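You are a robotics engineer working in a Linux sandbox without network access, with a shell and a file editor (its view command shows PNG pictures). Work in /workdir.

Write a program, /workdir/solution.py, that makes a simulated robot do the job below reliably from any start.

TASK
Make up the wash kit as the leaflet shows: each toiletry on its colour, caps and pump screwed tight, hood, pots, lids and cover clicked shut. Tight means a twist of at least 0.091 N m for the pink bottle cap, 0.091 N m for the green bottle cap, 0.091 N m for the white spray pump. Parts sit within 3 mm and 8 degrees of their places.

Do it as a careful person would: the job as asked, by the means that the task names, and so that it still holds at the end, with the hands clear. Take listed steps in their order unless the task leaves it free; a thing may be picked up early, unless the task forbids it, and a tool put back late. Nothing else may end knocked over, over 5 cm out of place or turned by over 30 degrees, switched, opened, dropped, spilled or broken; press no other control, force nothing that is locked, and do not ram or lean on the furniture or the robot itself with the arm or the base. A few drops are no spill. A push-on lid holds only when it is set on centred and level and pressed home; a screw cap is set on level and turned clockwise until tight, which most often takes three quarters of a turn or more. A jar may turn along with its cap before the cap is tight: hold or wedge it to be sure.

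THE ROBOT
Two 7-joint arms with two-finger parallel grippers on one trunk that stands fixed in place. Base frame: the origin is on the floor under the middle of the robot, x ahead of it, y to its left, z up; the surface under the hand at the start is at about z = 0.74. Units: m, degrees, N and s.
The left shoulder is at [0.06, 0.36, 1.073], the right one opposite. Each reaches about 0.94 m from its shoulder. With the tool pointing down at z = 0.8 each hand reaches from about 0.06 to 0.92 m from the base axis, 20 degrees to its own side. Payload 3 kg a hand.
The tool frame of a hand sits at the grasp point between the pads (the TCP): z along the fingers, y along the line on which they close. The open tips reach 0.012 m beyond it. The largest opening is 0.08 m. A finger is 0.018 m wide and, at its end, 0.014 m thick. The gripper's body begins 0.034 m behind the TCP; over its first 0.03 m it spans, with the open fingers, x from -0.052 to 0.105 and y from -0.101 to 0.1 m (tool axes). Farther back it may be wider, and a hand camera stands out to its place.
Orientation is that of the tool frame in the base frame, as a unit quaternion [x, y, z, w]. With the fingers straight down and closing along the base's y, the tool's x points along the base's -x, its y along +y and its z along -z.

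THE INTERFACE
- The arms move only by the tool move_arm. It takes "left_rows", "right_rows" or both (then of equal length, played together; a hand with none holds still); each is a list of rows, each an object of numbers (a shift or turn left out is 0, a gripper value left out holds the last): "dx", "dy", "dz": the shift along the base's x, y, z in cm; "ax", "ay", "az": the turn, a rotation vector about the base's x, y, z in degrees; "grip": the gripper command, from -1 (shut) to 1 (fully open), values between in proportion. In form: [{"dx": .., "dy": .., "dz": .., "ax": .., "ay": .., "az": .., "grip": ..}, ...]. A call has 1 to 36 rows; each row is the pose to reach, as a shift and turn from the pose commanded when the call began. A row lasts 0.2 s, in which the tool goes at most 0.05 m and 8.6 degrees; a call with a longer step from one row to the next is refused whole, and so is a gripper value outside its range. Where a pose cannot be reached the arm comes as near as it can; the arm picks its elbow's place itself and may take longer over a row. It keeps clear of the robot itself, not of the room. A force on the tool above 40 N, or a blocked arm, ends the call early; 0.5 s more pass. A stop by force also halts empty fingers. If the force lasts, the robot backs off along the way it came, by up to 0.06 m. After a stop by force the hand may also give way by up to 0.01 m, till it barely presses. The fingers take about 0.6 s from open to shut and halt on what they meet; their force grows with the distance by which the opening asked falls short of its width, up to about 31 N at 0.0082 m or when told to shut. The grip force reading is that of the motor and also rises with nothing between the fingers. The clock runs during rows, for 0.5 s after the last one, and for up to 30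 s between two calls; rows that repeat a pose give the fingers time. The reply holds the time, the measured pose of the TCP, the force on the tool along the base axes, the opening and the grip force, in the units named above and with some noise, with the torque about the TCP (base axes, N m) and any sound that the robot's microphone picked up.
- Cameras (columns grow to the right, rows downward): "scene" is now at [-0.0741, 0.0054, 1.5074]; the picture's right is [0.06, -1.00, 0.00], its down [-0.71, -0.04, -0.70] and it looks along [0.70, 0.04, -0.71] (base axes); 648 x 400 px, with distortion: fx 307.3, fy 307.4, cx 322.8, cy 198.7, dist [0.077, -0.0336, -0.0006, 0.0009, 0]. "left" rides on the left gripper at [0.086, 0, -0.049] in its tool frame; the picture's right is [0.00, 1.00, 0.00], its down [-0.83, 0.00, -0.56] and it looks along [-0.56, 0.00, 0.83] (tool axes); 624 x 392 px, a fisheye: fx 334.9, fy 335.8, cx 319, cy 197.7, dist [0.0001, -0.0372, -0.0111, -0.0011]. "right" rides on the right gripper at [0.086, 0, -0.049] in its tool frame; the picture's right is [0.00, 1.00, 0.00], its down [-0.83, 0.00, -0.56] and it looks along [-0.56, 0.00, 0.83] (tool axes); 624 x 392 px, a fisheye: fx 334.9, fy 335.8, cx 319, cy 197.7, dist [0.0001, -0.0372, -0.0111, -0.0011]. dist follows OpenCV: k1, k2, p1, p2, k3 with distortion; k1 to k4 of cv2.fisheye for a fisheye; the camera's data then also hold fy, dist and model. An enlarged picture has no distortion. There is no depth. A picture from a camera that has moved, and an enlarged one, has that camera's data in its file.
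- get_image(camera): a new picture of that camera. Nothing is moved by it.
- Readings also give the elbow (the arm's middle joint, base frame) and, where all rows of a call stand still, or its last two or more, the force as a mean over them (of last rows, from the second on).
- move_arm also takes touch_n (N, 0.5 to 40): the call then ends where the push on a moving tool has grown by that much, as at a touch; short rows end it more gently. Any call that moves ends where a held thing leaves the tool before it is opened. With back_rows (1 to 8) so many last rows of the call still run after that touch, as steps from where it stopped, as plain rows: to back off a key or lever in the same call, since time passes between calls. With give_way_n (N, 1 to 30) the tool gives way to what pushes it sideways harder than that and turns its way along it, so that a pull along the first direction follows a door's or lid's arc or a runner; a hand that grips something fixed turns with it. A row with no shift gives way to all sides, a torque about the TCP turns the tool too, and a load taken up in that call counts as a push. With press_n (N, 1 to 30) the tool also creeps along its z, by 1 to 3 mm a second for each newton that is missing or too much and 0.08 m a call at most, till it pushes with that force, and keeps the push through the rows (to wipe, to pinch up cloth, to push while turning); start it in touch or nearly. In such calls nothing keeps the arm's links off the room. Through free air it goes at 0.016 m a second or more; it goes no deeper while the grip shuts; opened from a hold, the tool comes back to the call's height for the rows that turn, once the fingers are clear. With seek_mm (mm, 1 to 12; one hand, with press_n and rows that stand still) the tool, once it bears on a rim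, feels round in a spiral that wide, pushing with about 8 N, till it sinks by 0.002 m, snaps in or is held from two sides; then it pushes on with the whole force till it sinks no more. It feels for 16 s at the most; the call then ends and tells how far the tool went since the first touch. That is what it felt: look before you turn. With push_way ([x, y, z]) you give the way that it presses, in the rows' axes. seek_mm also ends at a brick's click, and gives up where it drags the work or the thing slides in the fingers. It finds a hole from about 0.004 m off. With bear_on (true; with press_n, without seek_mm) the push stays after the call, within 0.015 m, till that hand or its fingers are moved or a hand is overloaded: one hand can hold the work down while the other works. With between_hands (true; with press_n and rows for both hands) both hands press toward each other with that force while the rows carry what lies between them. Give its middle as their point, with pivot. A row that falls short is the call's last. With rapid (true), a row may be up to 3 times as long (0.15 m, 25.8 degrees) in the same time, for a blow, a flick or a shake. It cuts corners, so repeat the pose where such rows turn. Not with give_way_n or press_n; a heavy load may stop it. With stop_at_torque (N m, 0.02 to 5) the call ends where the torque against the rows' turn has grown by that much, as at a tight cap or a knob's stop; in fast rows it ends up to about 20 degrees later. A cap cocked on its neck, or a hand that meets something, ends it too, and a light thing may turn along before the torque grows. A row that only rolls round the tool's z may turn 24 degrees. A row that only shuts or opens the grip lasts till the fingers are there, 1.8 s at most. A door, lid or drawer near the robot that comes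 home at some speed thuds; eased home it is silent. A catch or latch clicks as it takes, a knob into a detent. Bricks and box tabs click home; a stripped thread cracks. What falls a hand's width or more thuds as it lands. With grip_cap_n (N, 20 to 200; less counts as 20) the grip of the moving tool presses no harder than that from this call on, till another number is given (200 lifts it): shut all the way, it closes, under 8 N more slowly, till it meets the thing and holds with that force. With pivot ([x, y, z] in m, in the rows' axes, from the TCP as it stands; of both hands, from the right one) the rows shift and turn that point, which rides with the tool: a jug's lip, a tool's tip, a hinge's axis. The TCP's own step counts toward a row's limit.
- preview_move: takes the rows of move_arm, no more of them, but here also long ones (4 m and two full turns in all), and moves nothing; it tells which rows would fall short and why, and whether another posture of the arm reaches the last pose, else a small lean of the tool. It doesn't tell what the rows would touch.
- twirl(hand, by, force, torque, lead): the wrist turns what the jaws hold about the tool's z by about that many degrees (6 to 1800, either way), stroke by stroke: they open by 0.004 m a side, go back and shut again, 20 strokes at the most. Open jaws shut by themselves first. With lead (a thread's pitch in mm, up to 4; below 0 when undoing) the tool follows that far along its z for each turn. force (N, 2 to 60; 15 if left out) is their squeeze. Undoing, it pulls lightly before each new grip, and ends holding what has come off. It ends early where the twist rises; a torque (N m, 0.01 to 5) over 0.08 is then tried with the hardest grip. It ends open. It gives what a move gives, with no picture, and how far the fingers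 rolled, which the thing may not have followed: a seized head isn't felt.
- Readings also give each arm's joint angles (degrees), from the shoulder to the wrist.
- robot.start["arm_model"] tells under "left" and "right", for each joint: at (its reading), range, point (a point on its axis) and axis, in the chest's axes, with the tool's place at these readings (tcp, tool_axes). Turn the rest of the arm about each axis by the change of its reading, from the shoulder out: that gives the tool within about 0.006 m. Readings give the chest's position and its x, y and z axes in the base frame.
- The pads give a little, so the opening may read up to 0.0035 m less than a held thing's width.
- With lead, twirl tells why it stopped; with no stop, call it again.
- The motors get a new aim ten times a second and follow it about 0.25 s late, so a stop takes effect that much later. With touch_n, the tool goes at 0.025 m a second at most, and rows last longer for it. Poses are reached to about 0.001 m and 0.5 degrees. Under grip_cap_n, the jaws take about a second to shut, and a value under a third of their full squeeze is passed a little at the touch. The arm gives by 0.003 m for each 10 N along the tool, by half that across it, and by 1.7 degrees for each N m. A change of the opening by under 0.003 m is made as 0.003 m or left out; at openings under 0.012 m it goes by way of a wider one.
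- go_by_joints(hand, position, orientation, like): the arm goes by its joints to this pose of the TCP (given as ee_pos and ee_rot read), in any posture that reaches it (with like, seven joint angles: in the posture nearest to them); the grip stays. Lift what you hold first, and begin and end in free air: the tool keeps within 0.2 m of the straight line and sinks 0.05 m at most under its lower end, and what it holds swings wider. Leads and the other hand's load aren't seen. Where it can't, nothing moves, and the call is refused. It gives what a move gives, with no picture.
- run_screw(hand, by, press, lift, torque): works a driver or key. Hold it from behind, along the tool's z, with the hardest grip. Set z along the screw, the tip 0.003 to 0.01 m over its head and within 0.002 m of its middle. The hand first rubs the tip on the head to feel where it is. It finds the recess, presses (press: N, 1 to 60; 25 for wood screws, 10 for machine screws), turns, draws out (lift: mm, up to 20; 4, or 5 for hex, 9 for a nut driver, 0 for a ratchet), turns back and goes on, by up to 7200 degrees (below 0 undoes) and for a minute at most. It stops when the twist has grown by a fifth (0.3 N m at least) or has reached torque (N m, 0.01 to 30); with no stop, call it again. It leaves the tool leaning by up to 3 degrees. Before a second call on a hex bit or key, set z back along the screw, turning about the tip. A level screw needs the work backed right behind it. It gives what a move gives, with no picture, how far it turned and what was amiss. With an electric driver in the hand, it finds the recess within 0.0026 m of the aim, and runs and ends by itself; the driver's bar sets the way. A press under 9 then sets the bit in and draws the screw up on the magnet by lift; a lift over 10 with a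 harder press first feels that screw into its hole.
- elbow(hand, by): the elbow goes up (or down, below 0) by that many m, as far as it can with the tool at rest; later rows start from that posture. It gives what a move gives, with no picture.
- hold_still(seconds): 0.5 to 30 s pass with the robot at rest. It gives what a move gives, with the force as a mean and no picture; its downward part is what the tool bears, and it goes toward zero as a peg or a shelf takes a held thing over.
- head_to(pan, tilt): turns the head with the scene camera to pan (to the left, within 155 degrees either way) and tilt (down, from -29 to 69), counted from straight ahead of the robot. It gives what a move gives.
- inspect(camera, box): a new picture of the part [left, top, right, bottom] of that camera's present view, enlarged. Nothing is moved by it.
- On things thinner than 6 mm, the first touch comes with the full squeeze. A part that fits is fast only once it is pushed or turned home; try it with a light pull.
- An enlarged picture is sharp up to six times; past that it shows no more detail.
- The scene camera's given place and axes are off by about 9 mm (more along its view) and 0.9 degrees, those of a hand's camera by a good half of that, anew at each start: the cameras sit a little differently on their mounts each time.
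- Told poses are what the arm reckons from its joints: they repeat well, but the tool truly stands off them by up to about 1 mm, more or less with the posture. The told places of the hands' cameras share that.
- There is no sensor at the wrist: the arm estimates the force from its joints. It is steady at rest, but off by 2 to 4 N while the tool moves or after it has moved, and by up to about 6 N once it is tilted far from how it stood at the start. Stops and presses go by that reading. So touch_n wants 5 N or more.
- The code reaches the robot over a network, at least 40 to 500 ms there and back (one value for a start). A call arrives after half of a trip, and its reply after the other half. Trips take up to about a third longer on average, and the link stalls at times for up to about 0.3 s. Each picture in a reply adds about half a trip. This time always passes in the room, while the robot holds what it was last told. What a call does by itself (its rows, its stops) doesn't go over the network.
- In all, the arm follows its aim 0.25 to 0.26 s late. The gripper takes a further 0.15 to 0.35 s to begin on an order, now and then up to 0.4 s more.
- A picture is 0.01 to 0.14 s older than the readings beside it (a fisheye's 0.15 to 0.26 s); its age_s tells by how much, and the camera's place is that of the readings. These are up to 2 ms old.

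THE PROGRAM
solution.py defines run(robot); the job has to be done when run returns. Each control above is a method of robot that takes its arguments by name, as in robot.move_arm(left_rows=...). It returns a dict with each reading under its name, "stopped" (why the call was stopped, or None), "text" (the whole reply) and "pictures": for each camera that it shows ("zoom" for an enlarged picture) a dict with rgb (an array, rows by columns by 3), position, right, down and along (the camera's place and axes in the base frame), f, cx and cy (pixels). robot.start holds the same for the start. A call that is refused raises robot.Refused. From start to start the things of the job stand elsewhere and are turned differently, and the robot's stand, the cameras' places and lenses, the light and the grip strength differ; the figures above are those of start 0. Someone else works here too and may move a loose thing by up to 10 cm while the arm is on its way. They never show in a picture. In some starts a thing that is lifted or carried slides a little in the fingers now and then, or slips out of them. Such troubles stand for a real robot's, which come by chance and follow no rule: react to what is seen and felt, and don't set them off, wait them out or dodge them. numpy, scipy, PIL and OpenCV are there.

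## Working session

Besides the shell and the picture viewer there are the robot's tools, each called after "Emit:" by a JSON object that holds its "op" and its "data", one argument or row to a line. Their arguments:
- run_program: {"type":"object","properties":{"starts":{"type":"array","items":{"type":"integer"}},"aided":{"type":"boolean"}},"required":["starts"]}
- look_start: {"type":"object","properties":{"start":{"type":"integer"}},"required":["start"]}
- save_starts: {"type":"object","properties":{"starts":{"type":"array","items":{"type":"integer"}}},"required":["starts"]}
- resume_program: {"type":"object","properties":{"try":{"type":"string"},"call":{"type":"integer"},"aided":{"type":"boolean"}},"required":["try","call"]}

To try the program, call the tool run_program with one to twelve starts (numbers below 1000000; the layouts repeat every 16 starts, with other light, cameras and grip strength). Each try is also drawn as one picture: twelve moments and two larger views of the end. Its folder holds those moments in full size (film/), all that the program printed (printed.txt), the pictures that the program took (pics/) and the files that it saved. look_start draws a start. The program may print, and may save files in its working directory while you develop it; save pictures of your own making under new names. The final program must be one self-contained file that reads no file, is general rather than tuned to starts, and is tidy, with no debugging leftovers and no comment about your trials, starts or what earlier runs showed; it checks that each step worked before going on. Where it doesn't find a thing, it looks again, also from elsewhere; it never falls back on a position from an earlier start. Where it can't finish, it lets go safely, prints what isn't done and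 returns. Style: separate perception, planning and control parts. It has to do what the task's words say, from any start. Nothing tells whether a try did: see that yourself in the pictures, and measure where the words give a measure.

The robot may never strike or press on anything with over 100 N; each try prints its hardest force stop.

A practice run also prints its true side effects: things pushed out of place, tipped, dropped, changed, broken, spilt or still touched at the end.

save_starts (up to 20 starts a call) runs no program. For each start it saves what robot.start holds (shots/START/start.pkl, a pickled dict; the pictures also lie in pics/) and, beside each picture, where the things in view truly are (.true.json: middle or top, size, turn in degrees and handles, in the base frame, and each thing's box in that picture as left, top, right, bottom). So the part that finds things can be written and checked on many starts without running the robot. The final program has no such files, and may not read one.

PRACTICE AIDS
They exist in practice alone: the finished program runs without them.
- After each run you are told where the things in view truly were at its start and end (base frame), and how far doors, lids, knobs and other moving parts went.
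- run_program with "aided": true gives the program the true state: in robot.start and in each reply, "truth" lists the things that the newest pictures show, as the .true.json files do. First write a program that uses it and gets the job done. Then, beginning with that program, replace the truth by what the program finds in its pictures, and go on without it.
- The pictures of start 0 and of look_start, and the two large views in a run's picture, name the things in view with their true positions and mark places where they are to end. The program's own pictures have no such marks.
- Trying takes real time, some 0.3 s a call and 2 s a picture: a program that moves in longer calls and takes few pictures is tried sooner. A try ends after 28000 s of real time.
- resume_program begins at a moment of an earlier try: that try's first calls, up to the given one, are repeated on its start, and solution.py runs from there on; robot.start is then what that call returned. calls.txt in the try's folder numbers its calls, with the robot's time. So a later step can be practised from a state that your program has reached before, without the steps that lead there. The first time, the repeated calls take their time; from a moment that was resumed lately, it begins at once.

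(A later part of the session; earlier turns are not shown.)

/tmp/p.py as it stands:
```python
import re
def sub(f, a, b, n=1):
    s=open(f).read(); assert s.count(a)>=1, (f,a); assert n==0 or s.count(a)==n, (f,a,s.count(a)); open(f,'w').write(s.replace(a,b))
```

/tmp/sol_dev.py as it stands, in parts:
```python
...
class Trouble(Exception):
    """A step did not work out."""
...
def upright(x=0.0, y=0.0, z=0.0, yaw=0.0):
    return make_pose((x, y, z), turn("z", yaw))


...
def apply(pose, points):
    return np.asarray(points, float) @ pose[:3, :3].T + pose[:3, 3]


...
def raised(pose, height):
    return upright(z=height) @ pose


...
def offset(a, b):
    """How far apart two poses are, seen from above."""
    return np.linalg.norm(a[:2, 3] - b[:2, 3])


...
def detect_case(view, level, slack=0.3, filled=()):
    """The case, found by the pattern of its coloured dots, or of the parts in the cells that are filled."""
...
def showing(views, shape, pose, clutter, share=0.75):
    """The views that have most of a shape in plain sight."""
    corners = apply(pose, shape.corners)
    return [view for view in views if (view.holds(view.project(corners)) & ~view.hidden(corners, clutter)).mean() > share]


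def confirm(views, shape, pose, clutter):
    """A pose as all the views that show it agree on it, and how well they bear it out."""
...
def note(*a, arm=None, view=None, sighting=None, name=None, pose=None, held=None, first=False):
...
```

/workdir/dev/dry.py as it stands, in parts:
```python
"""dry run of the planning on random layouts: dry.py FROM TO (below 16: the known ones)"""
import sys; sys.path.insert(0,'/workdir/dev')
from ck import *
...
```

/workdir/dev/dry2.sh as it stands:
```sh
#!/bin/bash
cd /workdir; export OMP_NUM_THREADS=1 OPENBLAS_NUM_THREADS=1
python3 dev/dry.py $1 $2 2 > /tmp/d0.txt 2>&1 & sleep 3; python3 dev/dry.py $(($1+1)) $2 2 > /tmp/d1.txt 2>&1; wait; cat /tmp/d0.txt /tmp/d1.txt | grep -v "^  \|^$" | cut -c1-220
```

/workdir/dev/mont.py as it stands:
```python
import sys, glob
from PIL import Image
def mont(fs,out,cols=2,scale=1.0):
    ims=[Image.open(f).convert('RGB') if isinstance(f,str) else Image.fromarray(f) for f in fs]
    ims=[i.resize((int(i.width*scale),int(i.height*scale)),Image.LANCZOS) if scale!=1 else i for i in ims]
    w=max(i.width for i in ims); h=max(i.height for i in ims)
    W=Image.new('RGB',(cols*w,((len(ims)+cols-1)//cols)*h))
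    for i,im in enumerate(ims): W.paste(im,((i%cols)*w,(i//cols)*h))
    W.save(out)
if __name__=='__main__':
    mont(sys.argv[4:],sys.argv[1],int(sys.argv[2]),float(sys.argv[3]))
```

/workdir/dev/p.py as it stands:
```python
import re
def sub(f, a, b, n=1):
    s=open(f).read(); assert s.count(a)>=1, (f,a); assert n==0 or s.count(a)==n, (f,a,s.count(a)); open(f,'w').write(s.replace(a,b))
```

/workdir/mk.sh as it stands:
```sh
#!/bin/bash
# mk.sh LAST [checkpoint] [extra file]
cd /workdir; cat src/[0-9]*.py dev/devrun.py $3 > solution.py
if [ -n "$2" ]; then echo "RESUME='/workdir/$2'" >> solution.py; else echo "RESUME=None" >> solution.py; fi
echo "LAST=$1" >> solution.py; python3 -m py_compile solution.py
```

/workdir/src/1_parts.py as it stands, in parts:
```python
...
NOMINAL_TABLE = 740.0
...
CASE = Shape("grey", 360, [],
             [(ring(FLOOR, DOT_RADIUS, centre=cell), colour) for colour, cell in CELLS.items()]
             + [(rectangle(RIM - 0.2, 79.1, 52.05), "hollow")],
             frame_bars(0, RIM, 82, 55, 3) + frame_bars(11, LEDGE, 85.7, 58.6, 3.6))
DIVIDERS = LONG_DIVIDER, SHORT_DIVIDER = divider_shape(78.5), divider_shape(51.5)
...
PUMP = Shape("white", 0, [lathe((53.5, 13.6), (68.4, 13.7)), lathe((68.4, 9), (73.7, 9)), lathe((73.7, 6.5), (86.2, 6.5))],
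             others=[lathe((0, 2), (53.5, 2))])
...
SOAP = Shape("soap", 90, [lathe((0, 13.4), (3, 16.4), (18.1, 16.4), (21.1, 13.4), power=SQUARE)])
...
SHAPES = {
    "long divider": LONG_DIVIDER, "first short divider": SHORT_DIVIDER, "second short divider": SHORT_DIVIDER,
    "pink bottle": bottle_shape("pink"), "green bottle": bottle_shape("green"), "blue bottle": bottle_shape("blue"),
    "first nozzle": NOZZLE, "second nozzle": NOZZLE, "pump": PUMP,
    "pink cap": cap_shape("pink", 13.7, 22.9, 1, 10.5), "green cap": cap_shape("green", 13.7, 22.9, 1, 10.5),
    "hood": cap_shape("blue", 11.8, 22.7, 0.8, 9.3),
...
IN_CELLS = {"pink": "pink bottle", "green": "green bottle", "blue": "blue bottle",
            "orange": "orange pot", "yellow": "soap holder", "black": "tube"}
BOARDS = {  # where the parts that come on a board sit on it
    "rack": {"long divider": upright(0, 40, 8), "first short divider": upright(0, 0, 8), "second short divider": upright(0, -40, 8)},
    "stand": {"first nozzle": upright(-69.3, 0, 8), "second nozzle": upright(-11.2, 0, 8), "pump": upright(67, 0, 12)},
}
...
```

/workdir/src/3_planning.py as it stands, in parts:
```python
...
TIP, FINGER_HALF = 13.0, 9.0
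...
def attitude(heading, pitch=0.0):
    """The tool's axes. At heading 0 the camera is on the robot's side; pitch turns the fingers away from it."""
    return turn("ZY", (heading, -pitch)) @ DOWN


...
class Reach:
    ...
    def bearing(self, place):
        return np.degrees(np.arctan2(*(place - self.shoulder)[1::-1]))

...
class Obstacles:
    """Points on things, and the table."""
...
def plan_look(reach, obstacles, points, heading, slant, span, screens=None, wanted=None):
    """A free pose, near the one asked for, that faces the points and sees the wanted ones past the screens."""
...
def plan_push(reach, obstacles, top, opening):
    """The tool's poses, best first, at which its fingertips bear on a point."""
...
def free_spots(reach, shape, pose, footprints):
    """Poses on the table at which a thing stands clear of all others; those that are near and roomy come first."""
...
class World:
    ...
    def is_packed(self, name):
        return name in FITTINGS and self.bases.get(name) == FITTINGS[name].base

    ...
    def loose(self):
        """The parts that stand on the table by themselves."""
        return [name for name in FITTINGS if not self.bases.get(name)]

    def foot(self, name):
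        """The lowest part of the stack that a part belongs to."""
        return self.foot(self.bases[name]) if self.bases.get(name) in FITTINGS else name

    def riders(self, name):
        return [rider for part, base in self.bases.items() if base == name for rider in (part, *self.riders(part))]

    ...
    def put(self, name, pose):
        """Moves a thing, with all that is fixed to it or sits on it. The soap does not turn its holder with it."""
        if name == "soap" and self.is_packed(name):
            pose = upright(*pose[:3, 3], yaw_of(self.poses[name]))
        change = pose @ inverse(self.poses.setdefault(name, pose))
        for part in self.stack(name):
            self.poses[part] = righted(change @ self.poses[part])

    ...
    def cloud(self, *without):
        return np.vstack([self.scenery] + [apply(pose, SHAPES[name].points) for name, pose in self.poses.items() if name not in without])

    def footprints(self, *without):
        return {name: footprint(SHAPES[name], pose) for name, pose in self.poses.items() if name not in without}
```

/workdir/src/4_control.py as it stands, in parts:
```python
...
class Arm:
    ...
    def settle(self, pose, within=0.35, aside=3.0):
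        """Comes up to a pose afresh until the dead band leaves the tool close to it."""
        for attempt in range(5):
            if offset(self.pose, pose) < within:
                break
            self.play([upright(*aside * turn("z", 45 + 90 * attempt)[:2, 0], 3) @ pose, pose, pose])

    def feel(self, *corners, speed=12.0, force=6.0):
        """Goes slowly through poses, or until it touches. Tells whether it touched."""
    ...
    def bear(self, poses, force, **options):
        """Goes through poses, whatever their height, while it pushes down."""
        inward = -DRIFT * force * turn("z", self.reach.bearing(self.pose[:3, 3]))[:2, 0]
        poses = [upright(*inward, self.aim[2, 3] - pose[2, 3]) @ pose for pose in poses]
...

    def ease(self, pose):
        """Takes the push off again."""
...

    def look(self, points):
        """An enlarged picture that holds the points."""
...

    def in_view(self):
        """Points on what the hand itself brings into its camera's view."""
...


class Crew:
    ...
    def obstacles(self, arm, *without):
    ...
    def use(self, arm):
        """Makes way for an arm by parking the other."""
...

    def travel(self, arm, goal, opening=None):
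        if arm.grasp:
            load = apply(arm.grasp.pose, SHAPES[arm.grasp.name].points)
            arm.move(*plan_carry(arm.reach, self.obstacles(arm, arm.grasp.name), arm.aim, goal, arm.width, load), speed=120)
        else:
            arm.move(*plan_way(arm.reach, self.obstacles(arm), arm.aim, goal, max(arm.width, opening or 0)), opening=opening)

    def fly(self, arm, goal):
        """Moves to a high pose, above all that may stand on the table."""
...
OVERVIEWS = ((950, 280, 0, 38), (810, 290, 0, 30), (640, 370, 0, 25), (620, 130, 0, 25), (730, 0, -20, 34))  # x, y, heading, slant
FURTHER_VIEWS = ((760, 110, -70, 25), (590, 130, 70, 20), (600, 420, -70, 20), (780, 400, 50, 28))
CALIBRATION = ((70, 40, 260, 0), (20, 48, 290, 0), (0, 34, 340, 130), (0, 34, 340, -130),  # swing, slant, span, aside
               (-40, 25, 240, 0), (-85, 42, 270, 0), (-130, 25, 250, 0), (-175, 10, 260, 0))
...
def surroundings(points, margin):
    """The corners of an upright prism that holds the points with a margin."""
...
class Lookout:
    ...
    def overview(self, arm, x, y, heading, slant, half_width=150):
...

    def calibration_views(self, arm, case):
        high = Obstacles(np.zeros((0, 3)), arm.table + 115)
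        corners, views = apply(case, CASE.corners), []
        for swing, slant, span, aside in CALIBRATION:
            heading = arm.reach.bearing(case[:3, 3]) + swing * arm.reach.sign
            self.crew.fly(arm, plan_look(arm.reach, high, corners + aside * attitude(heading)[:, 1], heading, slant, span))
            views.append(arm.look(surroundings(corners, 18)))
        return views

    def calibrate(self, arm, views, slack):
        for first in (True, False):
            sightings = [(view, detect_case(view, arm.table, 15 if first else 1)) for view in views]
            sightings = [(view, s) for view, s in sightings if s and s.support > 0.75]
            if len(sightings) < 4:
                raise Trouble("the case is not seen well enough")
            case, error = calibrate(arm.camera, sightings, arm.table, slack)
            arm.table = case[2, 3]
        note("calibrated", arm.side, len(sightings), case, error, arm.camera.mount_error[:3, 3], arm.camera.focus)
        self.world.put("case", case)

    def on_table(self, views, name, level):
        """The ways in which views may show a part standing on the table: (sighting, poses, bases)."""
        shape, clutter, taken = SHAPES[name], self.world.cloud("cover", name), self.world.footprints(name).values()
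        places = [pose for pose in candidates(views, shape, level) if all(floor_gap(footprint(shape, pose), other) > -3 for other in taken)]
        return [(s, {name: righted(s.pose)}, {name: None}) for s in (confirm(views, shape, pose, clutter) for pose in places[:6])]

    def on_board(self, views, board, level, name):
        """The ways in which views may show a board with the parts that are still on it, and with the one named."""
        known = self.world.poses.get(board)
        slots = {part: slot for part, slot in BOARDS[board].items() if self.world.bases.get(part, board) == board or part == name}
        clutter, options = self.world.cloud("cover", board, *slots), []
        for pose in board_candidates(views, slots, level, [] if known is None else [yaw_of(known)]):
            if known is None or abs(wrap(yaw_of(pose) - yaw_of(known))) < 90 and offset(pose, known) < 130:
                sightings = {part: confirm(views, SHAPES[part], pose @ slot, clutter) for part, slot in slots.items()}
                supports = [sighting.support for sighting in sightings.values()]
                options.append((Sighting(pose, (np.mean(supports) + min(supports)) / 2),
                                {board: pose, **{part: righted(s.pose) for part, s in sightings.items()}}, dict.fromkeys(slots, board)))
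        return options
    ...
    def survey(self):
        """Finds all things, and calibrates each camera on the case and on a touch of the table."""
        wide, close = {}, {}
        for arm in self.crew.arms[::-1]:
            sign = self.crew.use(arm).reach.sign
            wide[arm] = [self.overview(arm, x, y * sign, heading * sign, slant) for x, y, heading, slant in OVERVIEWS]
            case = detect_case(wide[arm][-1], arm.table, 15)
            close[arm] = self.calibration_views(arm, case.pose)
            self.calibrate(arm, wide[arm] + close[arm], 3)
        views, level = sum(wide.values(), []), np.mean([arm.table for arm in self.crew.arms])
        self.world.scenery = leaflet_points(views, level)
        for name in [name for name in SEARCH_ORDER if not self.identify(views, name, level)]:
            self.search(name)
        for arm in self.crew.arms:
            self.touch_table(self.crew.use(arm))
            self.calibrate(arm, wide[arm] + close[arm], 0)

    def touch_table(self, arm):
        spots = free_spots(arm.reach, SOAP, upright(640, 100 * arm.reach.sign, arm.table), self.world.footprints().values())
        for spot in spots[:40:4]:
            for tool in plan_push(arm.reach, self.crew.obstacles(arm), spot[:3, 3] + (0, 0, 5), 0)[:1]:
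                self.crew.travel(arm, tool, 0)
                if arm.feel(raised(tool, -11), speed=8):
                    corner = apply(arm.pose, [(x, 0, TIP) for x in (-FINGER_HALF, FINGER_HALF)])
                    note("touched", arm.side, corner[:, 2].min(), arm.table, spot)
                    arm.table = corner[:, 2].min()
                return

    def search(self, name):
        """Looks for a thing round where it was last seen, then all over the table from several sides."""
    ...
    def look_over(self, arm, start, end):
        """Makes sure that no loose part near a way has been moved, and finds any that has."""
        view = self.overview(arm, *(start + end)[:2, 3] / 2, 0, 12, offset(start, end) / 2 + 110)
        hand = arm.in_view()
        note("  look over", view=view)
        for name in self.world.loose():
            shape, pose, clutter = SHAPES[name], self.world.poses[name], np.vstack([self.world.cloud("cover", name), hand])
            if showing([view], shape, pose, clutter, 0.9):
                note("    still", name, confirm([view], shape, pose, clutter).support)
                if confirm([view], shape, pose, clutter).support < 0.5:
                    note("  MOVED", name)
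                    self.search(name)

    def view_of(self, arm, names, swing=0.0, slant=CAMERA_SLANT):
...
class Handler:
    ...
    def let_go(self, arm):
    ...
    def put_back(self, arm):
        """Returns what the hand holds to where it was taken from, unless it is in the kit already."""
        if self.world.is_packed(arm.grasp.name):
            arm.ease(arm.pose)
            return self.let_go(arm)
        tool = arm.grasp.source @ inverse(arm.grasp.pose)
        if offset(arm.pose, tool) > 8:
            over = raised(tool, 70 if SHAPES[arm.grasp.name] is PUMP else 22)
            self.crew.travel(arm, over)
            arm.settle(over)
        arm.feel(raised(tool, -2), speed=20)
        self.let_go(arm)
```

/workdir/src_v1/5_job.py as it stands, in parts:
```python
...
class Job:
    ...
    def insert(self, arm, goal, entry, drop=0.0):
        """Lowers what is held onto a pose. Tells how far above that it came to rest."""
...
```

```bash
cd /workdir; grep -n "MOVED" runs/042*/log.txt; f=$(grep -l MOVED runs/042*/log.txt | head -1); grep -B12 -A22 "MOVED blue" $f | cut -c1-170 | head -90
```

```text
runs/042_start49/log.txt:175:#217   MOVED blue bottle
runs/042_start49/log.txt:190:#225   MOVED orange pot
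#205   lowered [1.9 -0.2 31.1] [-0.0 6.0 -0.1] | w3.2 f[1.8 -0.9 0.5] touch
#206   urged [-0.4 0.1 28.9] | w3.2 f[2.5 1.0 8.4] 
#207 TROUBLE the second short divider does not go in | w3.2 f[2.6 0.1 0.6] 
      true move grey wash case [671.0 0.0 752.0] -> [658.0 59.0 752.0] tilt 0 yaw -87.0
      true move long divider [671.0 0.0 753.0] -> [658.0 60.0 753.0] tilt 0 yaw -86.0
      true move blue spray bottle [719.0 150.0 778.0] -> [710.0 171.0 777.0] tilt 0 yaw -138.0
      true move orange cream pot [636.0 144.0 753.0] -> [655.0 200.0 753.0] tilt 0 yaw -77.0
      true move small soap cake [663.0 224.0 750.0] -> [669.0 236.0 750.0] tilt 0 yaw -105.0
#217   look over
#217     still pink bottle 0.79
#217     still green bottle 0.80
#217     still blue bottle 0.34
#217   MOVED blue bottle
#219   search blue bottle
#219     option 0.78 0.86 (710.6 171.0 739.1 y-90.0) 0.00 None
#219   identified blue bottle (710.6 171.0 739.1 y-90.0) 0.78 None ERR [0.6 0.0] 48
#225   examine blue bottle
#225   examine blue bottle
#225   examine blue bottle
#225     option 0.71 0.78 (711.3 170.4 739.1 y-0.0) 0.74 None
#225     option 0.70 0.78 (711.3 170.4 739.1 y-90.0) 0.74 None
#225     option 0.70 0.78 (711.3 170.4 739.1 y0.0) 0.74 None
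#225     option 0.70 0.78 (711.3 170.4 739.1 y0.0) 0.74 None
#225   identified blue bottle (710.9 170.7 739.1 y-0.0) 0.71 None ERR [0.9 -0.3] 138
#225     still pink cap 0.87
#225     still soap holder 0.87
#225     still orange pot 0.41
#225   MOVED orange pot
#227   search orange pot
#229   search orange pot
#229     option 0.92 1.14 (655.2 200.1 738.8 y-0.0) 0.79 None
#229     option 0.92 1.14 (655.2 200.1 738.5 y0.0) 1.06 None
#229   identified orange pot (655.3 200.2 738.8 y-0.0) 0.92 None ERR [0.3 0.2] 
#235   examine orange pot
#235   examine orange pot
```

```bash
cd /workdir; sed -n 118,176p runs/042_start49/log.txt | cut -c1-190; sed -n 200,218p runs/042_start49/calls.txt | tr '\n' ';'
```

```text
#142   saw case (670.2 -0.0 739.3 y-90.1) 1.00 moved [0.4 -0.2 0.0] -0.51 ERR [0.2 -0.0] -0
#142   saw first short divider (671.8 29.5 743.3 y0.4) 1.00 moved [1.6 2.5 0.1] 0.50 ERR [2.8 2.5] 0
#142   CHECK first short divider [1.6 1.4] 0.50
== step 3 done; resume ck04 at call 142; t 279 cpu 5
#144   saw second short divider (763.9 302.6 747.1 y-93.4) 0.91 moved [2.9 -0.4 -0.2] -0.22 ERR [-0.1 -0.4] -0
#145   plan second short divider left 0.44 take [-93.4 -0.0 0.0] put [-93.4 -0.0 0.0] at [0.0 0.0 21.0] drop 0.00
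#147   saw second short divider (763.9 302.7 747.3 y-93.4) 1.00 moved [0.0 0.1 0.1] -0.03 ERR [-0.1 -0.3] -0
#150   took second short divider error [0.1 0.4 -0.8] 36.90 j[-20  44 -78] m[626  44  42] | w3.5 f[0.7 -0.2 0.1] 
== step 4 done; resume ck05 at call 152; t 294 cpu 0
#154   look over
#154     still pink bottle 0.79
#154     still green bottle 0.80
#154     still blue bottle 0.70
#154     still pink cap 0.87
#154     still soap holder 0.87
#154     still orange pot 0.87
#154     still soap 0.86
#154     still purple pot 0.87
#154     still soap lid 0.87
#156   saw case (670.0 0.0 739.2 y-90.1) 1.00 moved [-0.1 0.0 -0.0] -0.01 ERR [0.0 0.0] -0
#158   saw second short divider (819.2 299.6 747.2 y-93.5) 0.91 moved [0.2 -0.1 -0.1] -0.10 ERR [0.2 -0.4] -0
#159   plan second short divider left 1.60 take [-93.5 -0.0 0.0] put [-0.1 -0.0 0.0] at [-15.0 0.0 21.0] drop 0.00
#161   saw second short divider (818.8 299.8 747.2 y-93.4) 1.00 moved [-0.5 0.2 -0.0] 0.05 ERR [-0.2 -0.2] -0
#164   took second short divider error [0.1 -0.2 0.0] 36.70 j[-23  54 -80] m[680  45  52] | w3.2 f[1.7 0.7 0.9] 
#165   in hand second short divider 0.75 [-0.2 0.4 -0.0] [0.0 0.0 -0.1]
      true move small soap cake [670.0 232.0 750.0] -> [663.0 224.0 750.0] tilt 0 yaw -94.0
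      TRUE SLIDE second short divider [4.1 0.2 8.8] tilt 4
#167   carried second short divider 0.64 0.72 [0.5 -0.6 10.5] [0.0 6.2 0.1]
#168   saw case (670.4 -0.3 739.6 y-90.1) 1.00 moved [0.4 -0.3 0.4] -0.02 ERR [0.4 -0.3] -0
#174   over [-0.2 0.3 -0.2] [-0.0 -0.1 0.2]
#175   lowered [2.7 0.1 20.5] [-0.1 3.6 -0.0] | w3.2 f[1.5 -0.8 0.8] touch
#176   urged [1.4 0.9 18.7] | w3.2 f[2.3 0.5 9.4] 
#183   over [0.1 -0.1 -0.2] [-0.1 0.1 0.1]
#184   lowered [0.5 -0.3 24.5] [-0.1 6.2 0.1] | w3.2 f[0.5 -0.7 0.6] touch
#185   urged [0.7 -0.3 18.8] | w3.2 f[1.0 0.7 8.9] 
#188   over [0.2 -0.1 0.3] [0.3 -0.0 0.1]
#189   lowered [2.9 0.0 24.0] [-0.1 6.0 0.1] | w3.2 f[1.3 -0.1 1.0] touch
#190   urged [2.4 0.0 18.5] | w3.2 f[2.6 1.0 7.8] 
#195   over [0.1 -0.2 -0.7] [-0.1 -0.0 -0.1]
#196   lowered [0.9 -0.5 23.9] [-0.1 5.9 -0.1] | w3.2 f[1.1 0.1 3.1] touch
#197   urged [-0.2 0.0 19.6] | w3.2 f[1.8 0.5 7.9] 
#199   over [0.2 0.1 -0.1] [0.1 0.3 -0.2]
#200   lowered [0.5 -0.6 23.9] [0.2 6.2 -0.1] | w3.2 f[0.1 0.5 3.6] touch
#201   urged [0.4 0.3 19.2] | w3.2 f[0.1 0.9 7.7] 
#204   over [0.2 0.0 0.8] [-0.0 -0.1 -0.1]
#205   lowered [1.9 -0.2 31.1] [-0.0 6.0 -0.1] | w3.2 f[1.8 -0.9 0.5] touch
#206   urged [-0.4 0.1 28.9] | w3.2 f[2.5 1.0 8.4] 
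#207 TROUBLE the second short divider does not go in | w3.2 f[2.6 0.1 0.6] 
      true move grey wash case [671.0 0.0 752.0] -> [658.0 59.0 752.0] tilt 0 yaw -87.0
      true move long divider [671.0 0.0 753.0] -> [658.0 60.0 753.0] tilt 0 yaw -86.0
      true move blue spray bottle [719.0 150.0 778.0] -> [710.0 171.0 777.0] tilt 0 yaw -138.0
      true move orange cream pot [636.0 144.0 753.0] -> [655.0 200.0 753.0] tilt 0 yaw -77.0
      true move small soap cake [663.0 224.0 750.0] -> [669.0 236.0 750.0] tilt 0 yaw -105.0
#217   look over
#217     still pink bottle 0.79
#217     still green bottle 0.80
#217     still blue bottle 0.34
#217   MOVED blue bottle
#219   search blue bottle
200 370.2 s move_arm;201 372.1 s move_arm;202 373.6 s move_arm;203 374.8 s move_arm;204 376.1 s move_arm;205 377.6 s move_arm;206 379.4 s move_arm;207 380.8 s move_arm;208 387.8 s move_arm;209 389.0 s move_arm;210 390.3 s move_arm;211 391.5 s move_arm;212 392.7 s move_arm;213 394.0 s move_arm;214 395.7 s move_arm;215 397.3 s move_arm;216 403.4 s move_arm;217 403.5 s inspect;218 405.1 s move_arm;
```

```bash
cd /workdir; for f in runs/039*/log.txt runs/040*/log.txt runs/042*/log.txt; do grep -A2 "TRUE SLIDE" $f | grep -v "^--" | grep "TRUE SLIDE\|carried\|SLID" | cut -c1-110 | sed "s|^|$(echo $f | cut -c6-16) |"; done; echo; grep -h "carried.*divider" runs/039*/log.txt runs/040*/log.txt runs/042*/log.txt | awk '{print $0}' | sed 's/.*divider //' | sort | awk '{ if ($2-$1>0.03) print }' | head -30; grep -c "carried" runs/039*/log.txt runs/040*/log.txt runs/042*/log.txt | awk -F: '{s+=$2} END {print s}'
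```

```text
039_start18       TRUE SLIDE first short divider [-2.0 1.3 0.4] tilt 0
039_start18 #111   carried first short divider 0.87 0.86 [-0.0 -0.2 -0.1] [0.0 -0.2 -0.0]
039_start18       TRUE SLIDE second short divider [-1.6 1.4 1.0] tilt 0
039_start18 #142   carried second short divider 0.92 0.95 [0.1 -0.2 0.5] [0.0 1.2 -0.1]
039_start18       TRUE SLIDE soap holder [0.6 0.7 3.7] tilt 1
039_start18 #486   carried soap holder 0.38 0.77 [-1.6 -0.4 4.3] [0.1 -2.6 -0.2]
039_start18 #486   SLID
039_start18       TRUE SLIDE soap [-1.3 2.2 1.4] tilt 2
039_start18 #555   carried soap 0.34 0.75 [0.5 -0.1 0.2] [0.0 3.6 0.1]
039_start23       TRUE SLIDE second short divider [0.2 -1.0 2.4] tilt 3
039_start23 #156   carried second short divider 0.68 0.61 [0.9 0.4 8.9] [-0.1 7.7 -0.1]
039_start29       TRUE SLIDE first nozzle [0.2 -0.4 -0.8] tilt 5
039_start29 #241   carried first nozzle 0.80 0.77 [-0.0 -0.0 -0.0] [0.0 -0.5 0.0]
040_start21       TRUE SLIDE first short divider [-2.3 0.4 0.4] tilt 0
040_start21 #151   carried first short divider 0.75 0.75 [0.3 0.0 2.6] [0.1 3.7 -0.1]
040_start30       TRUE SLIDE first short divider [-1.0 -0.1 3.2] tilt 3
040_start30 #190   carried first short divider 0.70 0.64 [0.8 0.1 13.8] [-0.0 6.3 -0.0]
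040_start40       TRUE SLIDE second short divider [-0.5 0.4 2.8] tilt 4
040_start40 #204   carried second short divider 0.73 0.72 [0.0 0.0 0.2] [0.0 0.1 -0.1]
040_start43       TRUE SLIDE soap holder [-0.2 0.0 4.8] tilt 2
040_start43 #524   carried soap holder 0.25 0.72 [-0.9 0.0 4.7] [-0.0 1.9 0.0]
040_start43 #524   SLID
040_start43       TRUE SLIDE soap [0.8 2.1 0.3] tilt 0
040_start43 #596   carried soap 0.73 0.83 [0.4 0.5 -1.4] [-0.1 5.2 -0.3]
042_start30       TRUE SLIDE pump [5.4 -0.8 -3.6] tilt 14
042_start30 #350   carried pump 0.53 0.88 [-1.1 0.1 -1.9] [0.1 7.8 -0.0]
042_start30 #350   SLID
042_start49       TRUE SLIDE second short divider [4.1 0.2 8.8] tilt 4
042_start49 #167   carried second short divider 0.64 0.72 [0.5 -0.6 10.5] [0.0 6.2 0.1]
042_start49       TRUE SLIDE second short divider [0.4 -0.3 0.2] tilt 5
042_start49 #260   carried second short divider 0.82 0.81 [0.0 -0.0 0.2] [0.0 0.2 -0.1]
042_start49       TRUE SLIDE first nozzle [-0.4 -0.2 -0.0] tilt 8
042_start49 #350   carried first nozzle 0.75 0.74 [-0.0 0.0 -0.1] [0.0 -1.4 0.0]
042_start49       TRUE SLIDE pump [5.9 -0.1 -6.7] tilt 12
042_start49 #401   carried pump 0.37 0.75 [-0.5 0.2 -4.9] [0.1 3.9 -0.0]
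042_start49 #401   SLID
042_start52       TRUE SLIDE pump [1.7 0.4 -5.4] tilt 3
042_start52 #308   carried pump 0.43 0.98 [0.1 0.1 -5.2] [0.0 -0.5 -0.0]
042_start52 #308   SLID

0.59 0.69 [0.0 0.4 0.6] [0.0 -0.0 -0.5]
0.64 0.72 [0.5 -0.6 10.5] [0.0 6.2 0.1]
0.72 0.77 [0.5 0.0 6.0] [-0.0 6.4 -0.2]
0.72 0.79 [0.4 0.1 6.8] [-0.0 6.3 0.1]
0.73 0.78 [-0.0 0.0 0.1] [0.1 -0.4 -0.1]
0.79 0.87 [0.6 0.2 5.5] [-0.0 6.9 -0.7]
0.80 0.84 [0.5 -0.1 0.9] [0.1 1.4 0.3]
0.83 0.97 [0.7 0.1 6.4] [-0.0 7.8 -0.1]
0.85 0.89 [-0.0 0.0 -0.4] [0.0 0.1 0.0]
0.85 0.98 [0.2 -0.0 1.0] [-0.0 -1.0 -0.0]
0.86 0.94 [-0.0 -0.6 0.2] [-0.2 -0.1 0.8]
0.90 0.93 [-0.0 0.0 1.0] [0.0 0.3 -0.1]
0.90 0.96 [0.2 -0.1 0.9] [-0.1 1.8 0.2]
0.94 0.97 [-0.0 0.1 -1.0] [-0.0 0.1 0.1]
437
```

```bash
cd /workdir; python3 dev/mont.py /tmp/m.png 3 0.8 runs/042_start49/fit0165.jpg runs/042_start49/fit0167.jpg runs/042_start49/fit0158.jpg; grep -h "left the tool" runs/039*/log.txt runs/040*/log.txt runs/042*/log.txt | cut -c1-150
```

```text
      stopped #283 stopped in row 8 (right hand): the held thing left the tool; the commanded pose is now the measured one
      stopped #77 stopped in row 3 (left hand): the held thing left the tool; the commanded pose is now the measured one
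      stopped #892 stopped in row 5 (right hand): the held thing left the tool; the commanded pose is now the measured one
      stopped #617 stopped in row 14 (left hand): the held thing left the tool; the commanded pose is now the measured one
      stopped #611 stopped in row 4 (left hand): the held thing left the tool; the commanded pose is now the measured one
```

View /tmp/m.png

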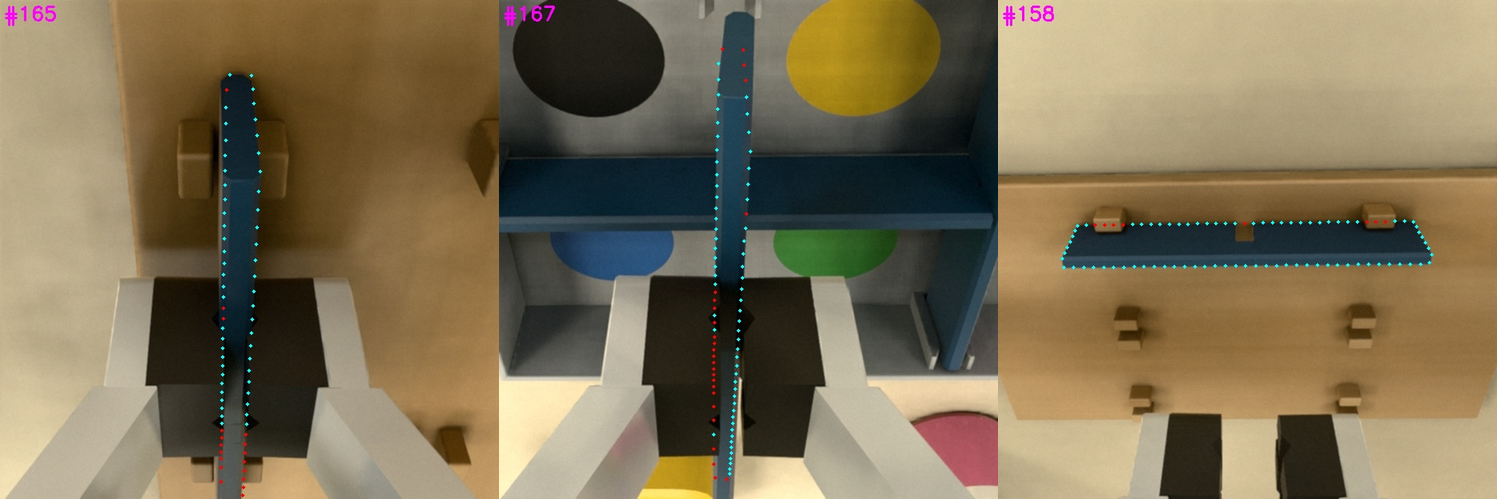

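```bash
cd /workdir; grep -h calibrated runs/04[0-2]*/log.txt | awk '{print $4, $9}' | sort -k2 -n | tail -5; grep -h touched runs/04[0-2]*/log.txt | grep -v "\[" | awk '{printf "%.1f ", $4-$5}'; echo; python3 - <<'E'
import sys; sys.path.insert(0,'/workdir/dev')
from p import sub
f='src/4_control.py'
sub(f,'''    def travel(self, arm, goal, opening=None):
        if arm.grasp:
            load = apply(arm.grasp.pose, SHAPES[arm.grasp.name].points)
''','''    def travel(self, arm, goal, opening=None, doubt=0.0):
        """Moves a hand round all that is known. doubt: how much lower than it seems its load may hang."""
        if arm.grasp:
            load = apply(upright(z=doubt) @ arm.grasp.pose, SHAPES[arm.grasp.name].points)
''')
sub(f,'''        if offset(arm.pose, tool) > 8:
            over = raised(tool, 70 if SHAPES[arm.grasp.name] is PUMP else 22)
            self.crew.travel(arm, over)
            arm.settle(over)
        arm.feel(raised(tool, -2), speed=20)
        self.let_go(arm)
''','''        if offset(arm.pose, tool) > 8:
            over = raised(tool, 80 if SHAPES[arm.grasp.name] is PUMP else 35)
            self.crew.travel(arm, over, doubt=30)
            arm.settle(over)
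        arm.feel(raised(tool, -2), speed=20)
        if SHAPES[arm.grasp.name] in DIVIDERS:
            arm.bear([tool] * 6, 10)
            arm.ease(tool)
        self.let_go(arm)
''')
sub(f,'''    def calibration_views(self, arm, case):
        high = Obstacles(np.zeros((0, 3)), arm.table + 115)
        corners, views = apply(case, CASE.corners), []
        for swing, slant, span, aside in CALIBRATION:
            heading = arm.reach.bearing(case[:3, 3]) + swing * arm.reach.sign
            self.crew.fly(arm, plan_look(arm.reach, high, corners + aside * attitude(heading)[:, 1], heading, slant, span))
            views.append(arm.look(surroundings(corners, 18)))
        return views

    def calibrate(self, arm, views, slack):
        for first in (True, False):
            sightings = [(view, detect_case(view, arm.table, 15 if first else 1)) for view in views]
            sightings = [(view, s) for view, s in sightings if s and s.support > 0.75]
            if len(sightings) < 4:
                raise Trouble("the case is not seen well enough")
            case, error = calibrate(arm.camera, sightings, arm.table, slack)
            arm.table = case[2, 3]
        note("calibrated", arm.side, len(sightings), case, error, arm.camera.mount_error[:3, 3], arm.camera.focus)
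        self.world.put("case", case)
''','''    def calibration_views(self, arm, case):
        high = Obstacles(np.zeros((0, 3)), arm.table + 115)
        corners, views = apply(case, CASE.corners), []
        for swing, slant, span, aside in CALIBRATION:
            heading = arm.reach.bearing(case[:3, 3]) + swing * arm.reach.sign
            self.crew.fly(arm, plan_look(arm.reach, high, corners + aside * attitude(heading)[:, 1], heading, slant, span))
            views.append(arm.look(surroundings(corners, 18)))
        return views

    def calibrate(self, arm, views, slack):
        """Calibrates an arm's camera on views of the case. Gives the case's pose if the views agree on it."""
        for first in (True, False):
            sightings = [(view, detect_case(view, arm.table, 15 if first else 1)) for view in views]
            sightings = [(view, s) for view, s in sightings if s and s.support > 0.75]
            if len(sightings) < 5:
                return None
            case, error = calibrate(arm.camera, sightings, arm.table, slack)
            note("calibrated", arm.side, len(sightings), case, error, max(offset(s.pose, case) for _, s in sightings), arm.camera.mount_error[:3, 3], arm.camera.focus)
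            if max(offset(s.pose, case) for _, s in sightings) > (40 if first else 4):
                return None
            arm.table = case[2, 3]
        return case

    def first_views(self, arm):
        """Views of an arm's half of the table and, after them, views all round the case that calibrate its camera."""
        sign = self.crew.use(arm).reach.sign
        for spots in (OVERVIEWS, OVERVIEWS + FURTHER_VIEWS, FURTHER_VIEWS + OVERVIEWS):
            wide = [self.overview(arm, x, y * sign, heading * sign, slant) for x, y, heading, slant in spots]
            seen = next(filter(None, (detect_case(view, arm.table, 15) for view in wide[::-1])), None)
            close = self.calibration_views(arm, seen.pose) if seen else []
            case = self.calibrate(arm, wide + close, 3)
            if case is not None:
                self.world.put("case", case)
                return wide, close
            arm.camera.mount_error, arm.camera.focus, arm.table = np.eye(4), 1.0, NOMINAL_TABLE
        raise Trouble("the case is not seen well enough")
''')
sub(f,'''            sign = self.crew.use(arm).reach.sign
            wide[arm] = [self.overview(arm, x, y * sign, heading * sign, slant) for x, y, heading, slant in OVERVIEWS]
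            case = detect_case(wide[arm][-1], arm.table, 15)
            close[arm] = self.calibration_views(arm, case.pose)
            self.calibrate(arm, wide[arm] + close[arm], 3)
''','''            wide[arm], close[arm] = self.first_views(arm)
''')
sub(f,'''        spots = free_spots(arm.reach, SOAP, upright(640, 100 * arm.reach.sign, arm.table), self.world.footprints().values())
        for spot in spots[:40:4]:
            for tool in plan_push(arm.reach, self.crew.obstacles(arm), spot[:3, 3] + (0, 0, 5), 0)[:1]:
                self.crew.travel(arm, tool, 0)
                if arm.feel(raised(tool, -11), speed=8):
                    corner = apply(arm.pose, [(x, 0, TIP) for x in (-FINGER_HALF, FINGER_HALF)])
                    note("touched", arm.side, corner[:, 2].min(), arm.table, spot)
                    arm.table = corner[:, 2].min()
                return
''','''        """Feels the table's height at a bare spot. If the fingers meet something else there, it looks what has been moved."""
        for _ in range(3):
            spots = free_spots(arm.reach, SOAP, upright(640, 100 * arm.reach.sign, arm.table), self.world.footprints().values())
            tools = (tool for spot in spots[:40:4] for tool in plan_push(arm.reach, self.crew.obstacles(arm), spot[:3, 3] + (0, 0, 5), 0))
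            tool = next(tools, None)
            if tool is None:
                return
            self.crew.travel(self.crew.use(arm), raised(tool, 115), 0)
            if not arm.feel(tool, speed=25, force=8) or arm.pose[2, 3] - tool[2, 3] < 3:
                arm.feel(raised(tool, -11), speed=8)
            level = apply(arm.pose, [(x, 0, TIP) for x in (-FINGER_HALF, FINGER_HALF)])[:, 2].min()
            note("touched", arm.side, level, arm.table, tool)
            if abs(level - arm.table) < 4:
                arm.table = level
                return
            self.look_over(arm, tool, tool)
''')
sub(f,'''        """Makes sure that no loose part near a way has been moved, and finds any that has."""
        view = self.overview(arm, *(start + end)[:2, 3] / 2, 0, 12, offset(start, end) / 2 + 110)
        hand = arm.in_view()
        note("  look over", view=view)
        for name in self.world.loose():
            shape, pose, clutter = SHAPES[name], self.world.poses[name], np.vstack([self.world.cloud("cover", name), hand])
            if showing([view], shape, pose, clutter, 0.9):
                note("    still", name, confirm([view], shape, pose, clutter).support)
                if confirm([view], shape, pose, clutter).support < 0.5:
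                    note("  MOVED", name)
                    self.search(name)
''','''        """Makes sure that nothing near a way has been moved, and finds whatever has."""
        world, view = self.world, self.overview(arm, *(start + end)[:2, 3] / 2, 0, 12, offset(start, end) / 2 + 110)
        hand, moved = arm.in_view(), []
        note("  look over", view=view)
        for name in world.free_standing():
            shape, pose, clutter = SHAPES[name], world.poses[name], np.vstack([world.cloud("cover", name), hand])
            if showing([view], shape, pose, clutter, 0.9):
                note("    still", name, confirm([view], shape, pose, clutter).support)
                if confirm([view], shape, pose, clutter).support < 0.5:
                    note("  MOVED", name)
                    moved.append(name)
        for name in moved:
            self.search(name)
''')
sub('src/3_planning.py','''    def foot(self, name):''','''    def free_standing(self):
        """The things that show whether the loose parts, the boards and the case are in their places."""
        in_case = [name for name in IN_CELLS.values() if self.is_packed(name)]
        return self.loose() + [part for board in BOARDS for part in self.riders(board)[-1:]] + (in_case[:1] or ["case"])

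    def foot(self, name):''')
E
```

```text
10 0.18
10 0.18
10 0.18
10 0.19
10 0.22
0.6 0.5 1.1 1.3 -0.2 0.4 -0.2 1.4 0.3 0.1 0.9 0.6 -0.5 1.6 0.5 0.3 0.1 -0.3 0.6 0.5 1.3 0.4 0.1 0.5 0.7 0.3 0.1 2.1 -0.5 0.4 0.9 0.3 -0.6 1.0 0.8 0.6 24.6 0.2 0.7 
```

```bash
cd /workdir; python3 - <<'E'
import sys; sys.path.insert(0,'/workdir/dev')
from p import sub
sub('src/3_planning.py','''        """The things that show whether the loose parts, the boards and the case are in their places."""
        in_case = [name for name in IN_CELLS.values() if self.is_packed(name)]
        return self.loose() + [part for board in BOARDS for part in self.riders(board)[-1:]] + (in_case[:1] or ["case"])
''','''        """The things that can be moved by themselves; a board shows by a part on it."""
        return ["case", *self.loose(), *(part for board in BOARDS for part in self.riders(board)[-1:])]
''')
E
cat dev/dry.py; ./mk.sh 99 ""; (dev/dry2.sh 3 6) 2>&1 | tail
```

```text
"""dry run of the planning on random layouts: dry.py FROM TO (below 16: the known ones)"""
import sys; sys.path.insert(0,'/workdir/dev')
from ck import *
import sol_dev as S, time, copy
LAY=pickle.load(open('/workdir/dev/layouts.pkl','rb'))
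def layout(seed):
    rng=np.random.default_rng(seed); keys=sorted(LAY)
    def leaflet(sc):
        f=sc[sc[:,2]<745]; f=f[(f[:,1]>-200)|(f[:,0]>990)]
        lines=[abs(f[:,0]-x-s*f[:,1])<6 for x in range(850,1080,2) for s in np.arange(-.4,.4,.02)]
        return f[max(lines,key=np.sum)]
    if seed in LAY:
        poses,bases,sc=copy.deepcopy(LAY[seed]); f=leaflet(sc)
        poses={n:upright(*p[:2,3],740+(BOARDS[bases[n]][n][2,3] if bases.get(n) else 0),yaw_of(p)) for n,p in poses.items()}
    else:
      while True:
        f=leaflet(LAY[rng.choice(keys)][2]); poses={}; bases={}
        prints=[(f[:,:2]@BEARINGS).max(axis=0)]
        for n in ['case','rack','stand','cover']+[n for n in SEARCH_ORDER if n not in ('rack','stand','cover')]:
            for k in range(200):
                p=LAY[rng.choice(keys)][0][n]
                p=upright(*p[:2,3]+rng.normal(0,12,2),740,yaw_of(LAY[rng.choice(keys)][0][n])+rng.normal(0,4))
                fp=footprint(SHAPES[n],p)
                if p[0,3]>545 and min(floor_gap(fp,o) for o in prints)>19: break
            else: break
            poses[n]=p; prints.append(fp)
            for m,slot in BOARDS.get(n,{}).items(): poses[m]=p@slot; bases[m]=n
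        else: break
    return poses,bases,(f[:,None]+np.linspace(0,1,25)[:,None]*LEAFLET_SLOPE).reshape(-1,3)
class Fake:
    start=pickle.load(open('/workdir/shots/0/start.pkl','rb'))
LINES=[]
S.note=lambda *a,**k: LINES.append(' '.join(fmt(v) for v in a))
def play(self,poses,opening=None,wait=0,**o):
    self.pose=self.aim=poses[-1]; self.stopped=None; self.force=np.zeros(3)
    for p in poses:
        sp,ro,be=self.reach.posture(p)
        if sp>718 or abs(ro)>160: LINES.append('REACH %s %.0f %.0f %.0f'%(fmt(p),sp,ro,be)); break
    if opening is not None: self.width=opening
S.Arm.play=play
def grip(self,opening):
    self.width=opening+2.5 if opening<self.width else opening; self.squeeze=10
    if getattr(self,'expect',None) and opening<self.expect: self.width=self.expect
S.Arm.grip=grip
take0=S.Handler.take
def take(self,arm,name,way): arm.expect=way.hold.width; take0(self,arm,name,way)
S.Handler.take=take
S.Arm.can_reach=lambda self,*c: True
S.Arm.look=lambda self,p: None
S.Arm.settle=lambda *a,**k: None
S.Lookout.sight=lambda self,arm,view,name,*a: Sighting(self.world.poses[name],1.0)
S.Lookout.read_label=S.Lookout.look_over=S.Lookout.watch_hold=lambda *a: None
S.Lookout.lie_of=lambda self,arm,name: self.world.seat(name)
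def lower(self,arm,goal,entry,rest=0,drop=0,*a,**k):
    tool=goal@inverse(arm.grasp.pose); arm.play([raised(tool,drop)]); arm.clicked=False; return tool
S.Handler.lower=lower
S.Handler.screw=lambda *a: None
def push(self,arm,tool,forces): arm.clicked=len(forces)>1
S.Handler.push=push
def dry(seed,verbose=False):
    LINES.clear(); job=Job(Fake()); w=job.world; w.poses,w.bases,w.scenery=layout(seed); t=time.time(); res='ok'
    for arm in job.crew.arms: arm.table=740.0
    try:
        for step,*a in job.steps()[1:]: step(*a)
        job.withdraw()
    except Exception as e:
        res='FAIL %s %r'%(a[-1:],e)
        if verbose or not isinstance(e,Trouble): traceback.print_exc()
    ev=[l[:60] for l in LINES if l.startswith(('TROUBLE','REACH'))]; moved=[l.split('(')[0][10:-1] for l in LINES if l.startswith('set aside')]
    print(seed,res,'%.0fs'%(time.time()-t),'moved',moved,[e.replace('TROUBLE there is no way to take the','B') for e in ev[:6]],flush=True)
    if verbose: print('\n'.join(l for l in LINES if 'plan' in l or l[0]!=' '))
    return job
if __name__=='__main__':
    if len(sys.argv)==2: dry(int(sys.argv[1]),True)
    else:
        for s in range(*map(int,sys.argv[1:])): dry(s)
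3 ok 48s moved ['cover'] ['B cover']
5 ok 50s moved ['pink bottle', 'green cap'] []
4 ok 48s moved ['orange pot'] []
```

```bash
cd /workdir; ./mk.sh 99 ""
```

```text
(no output)
```

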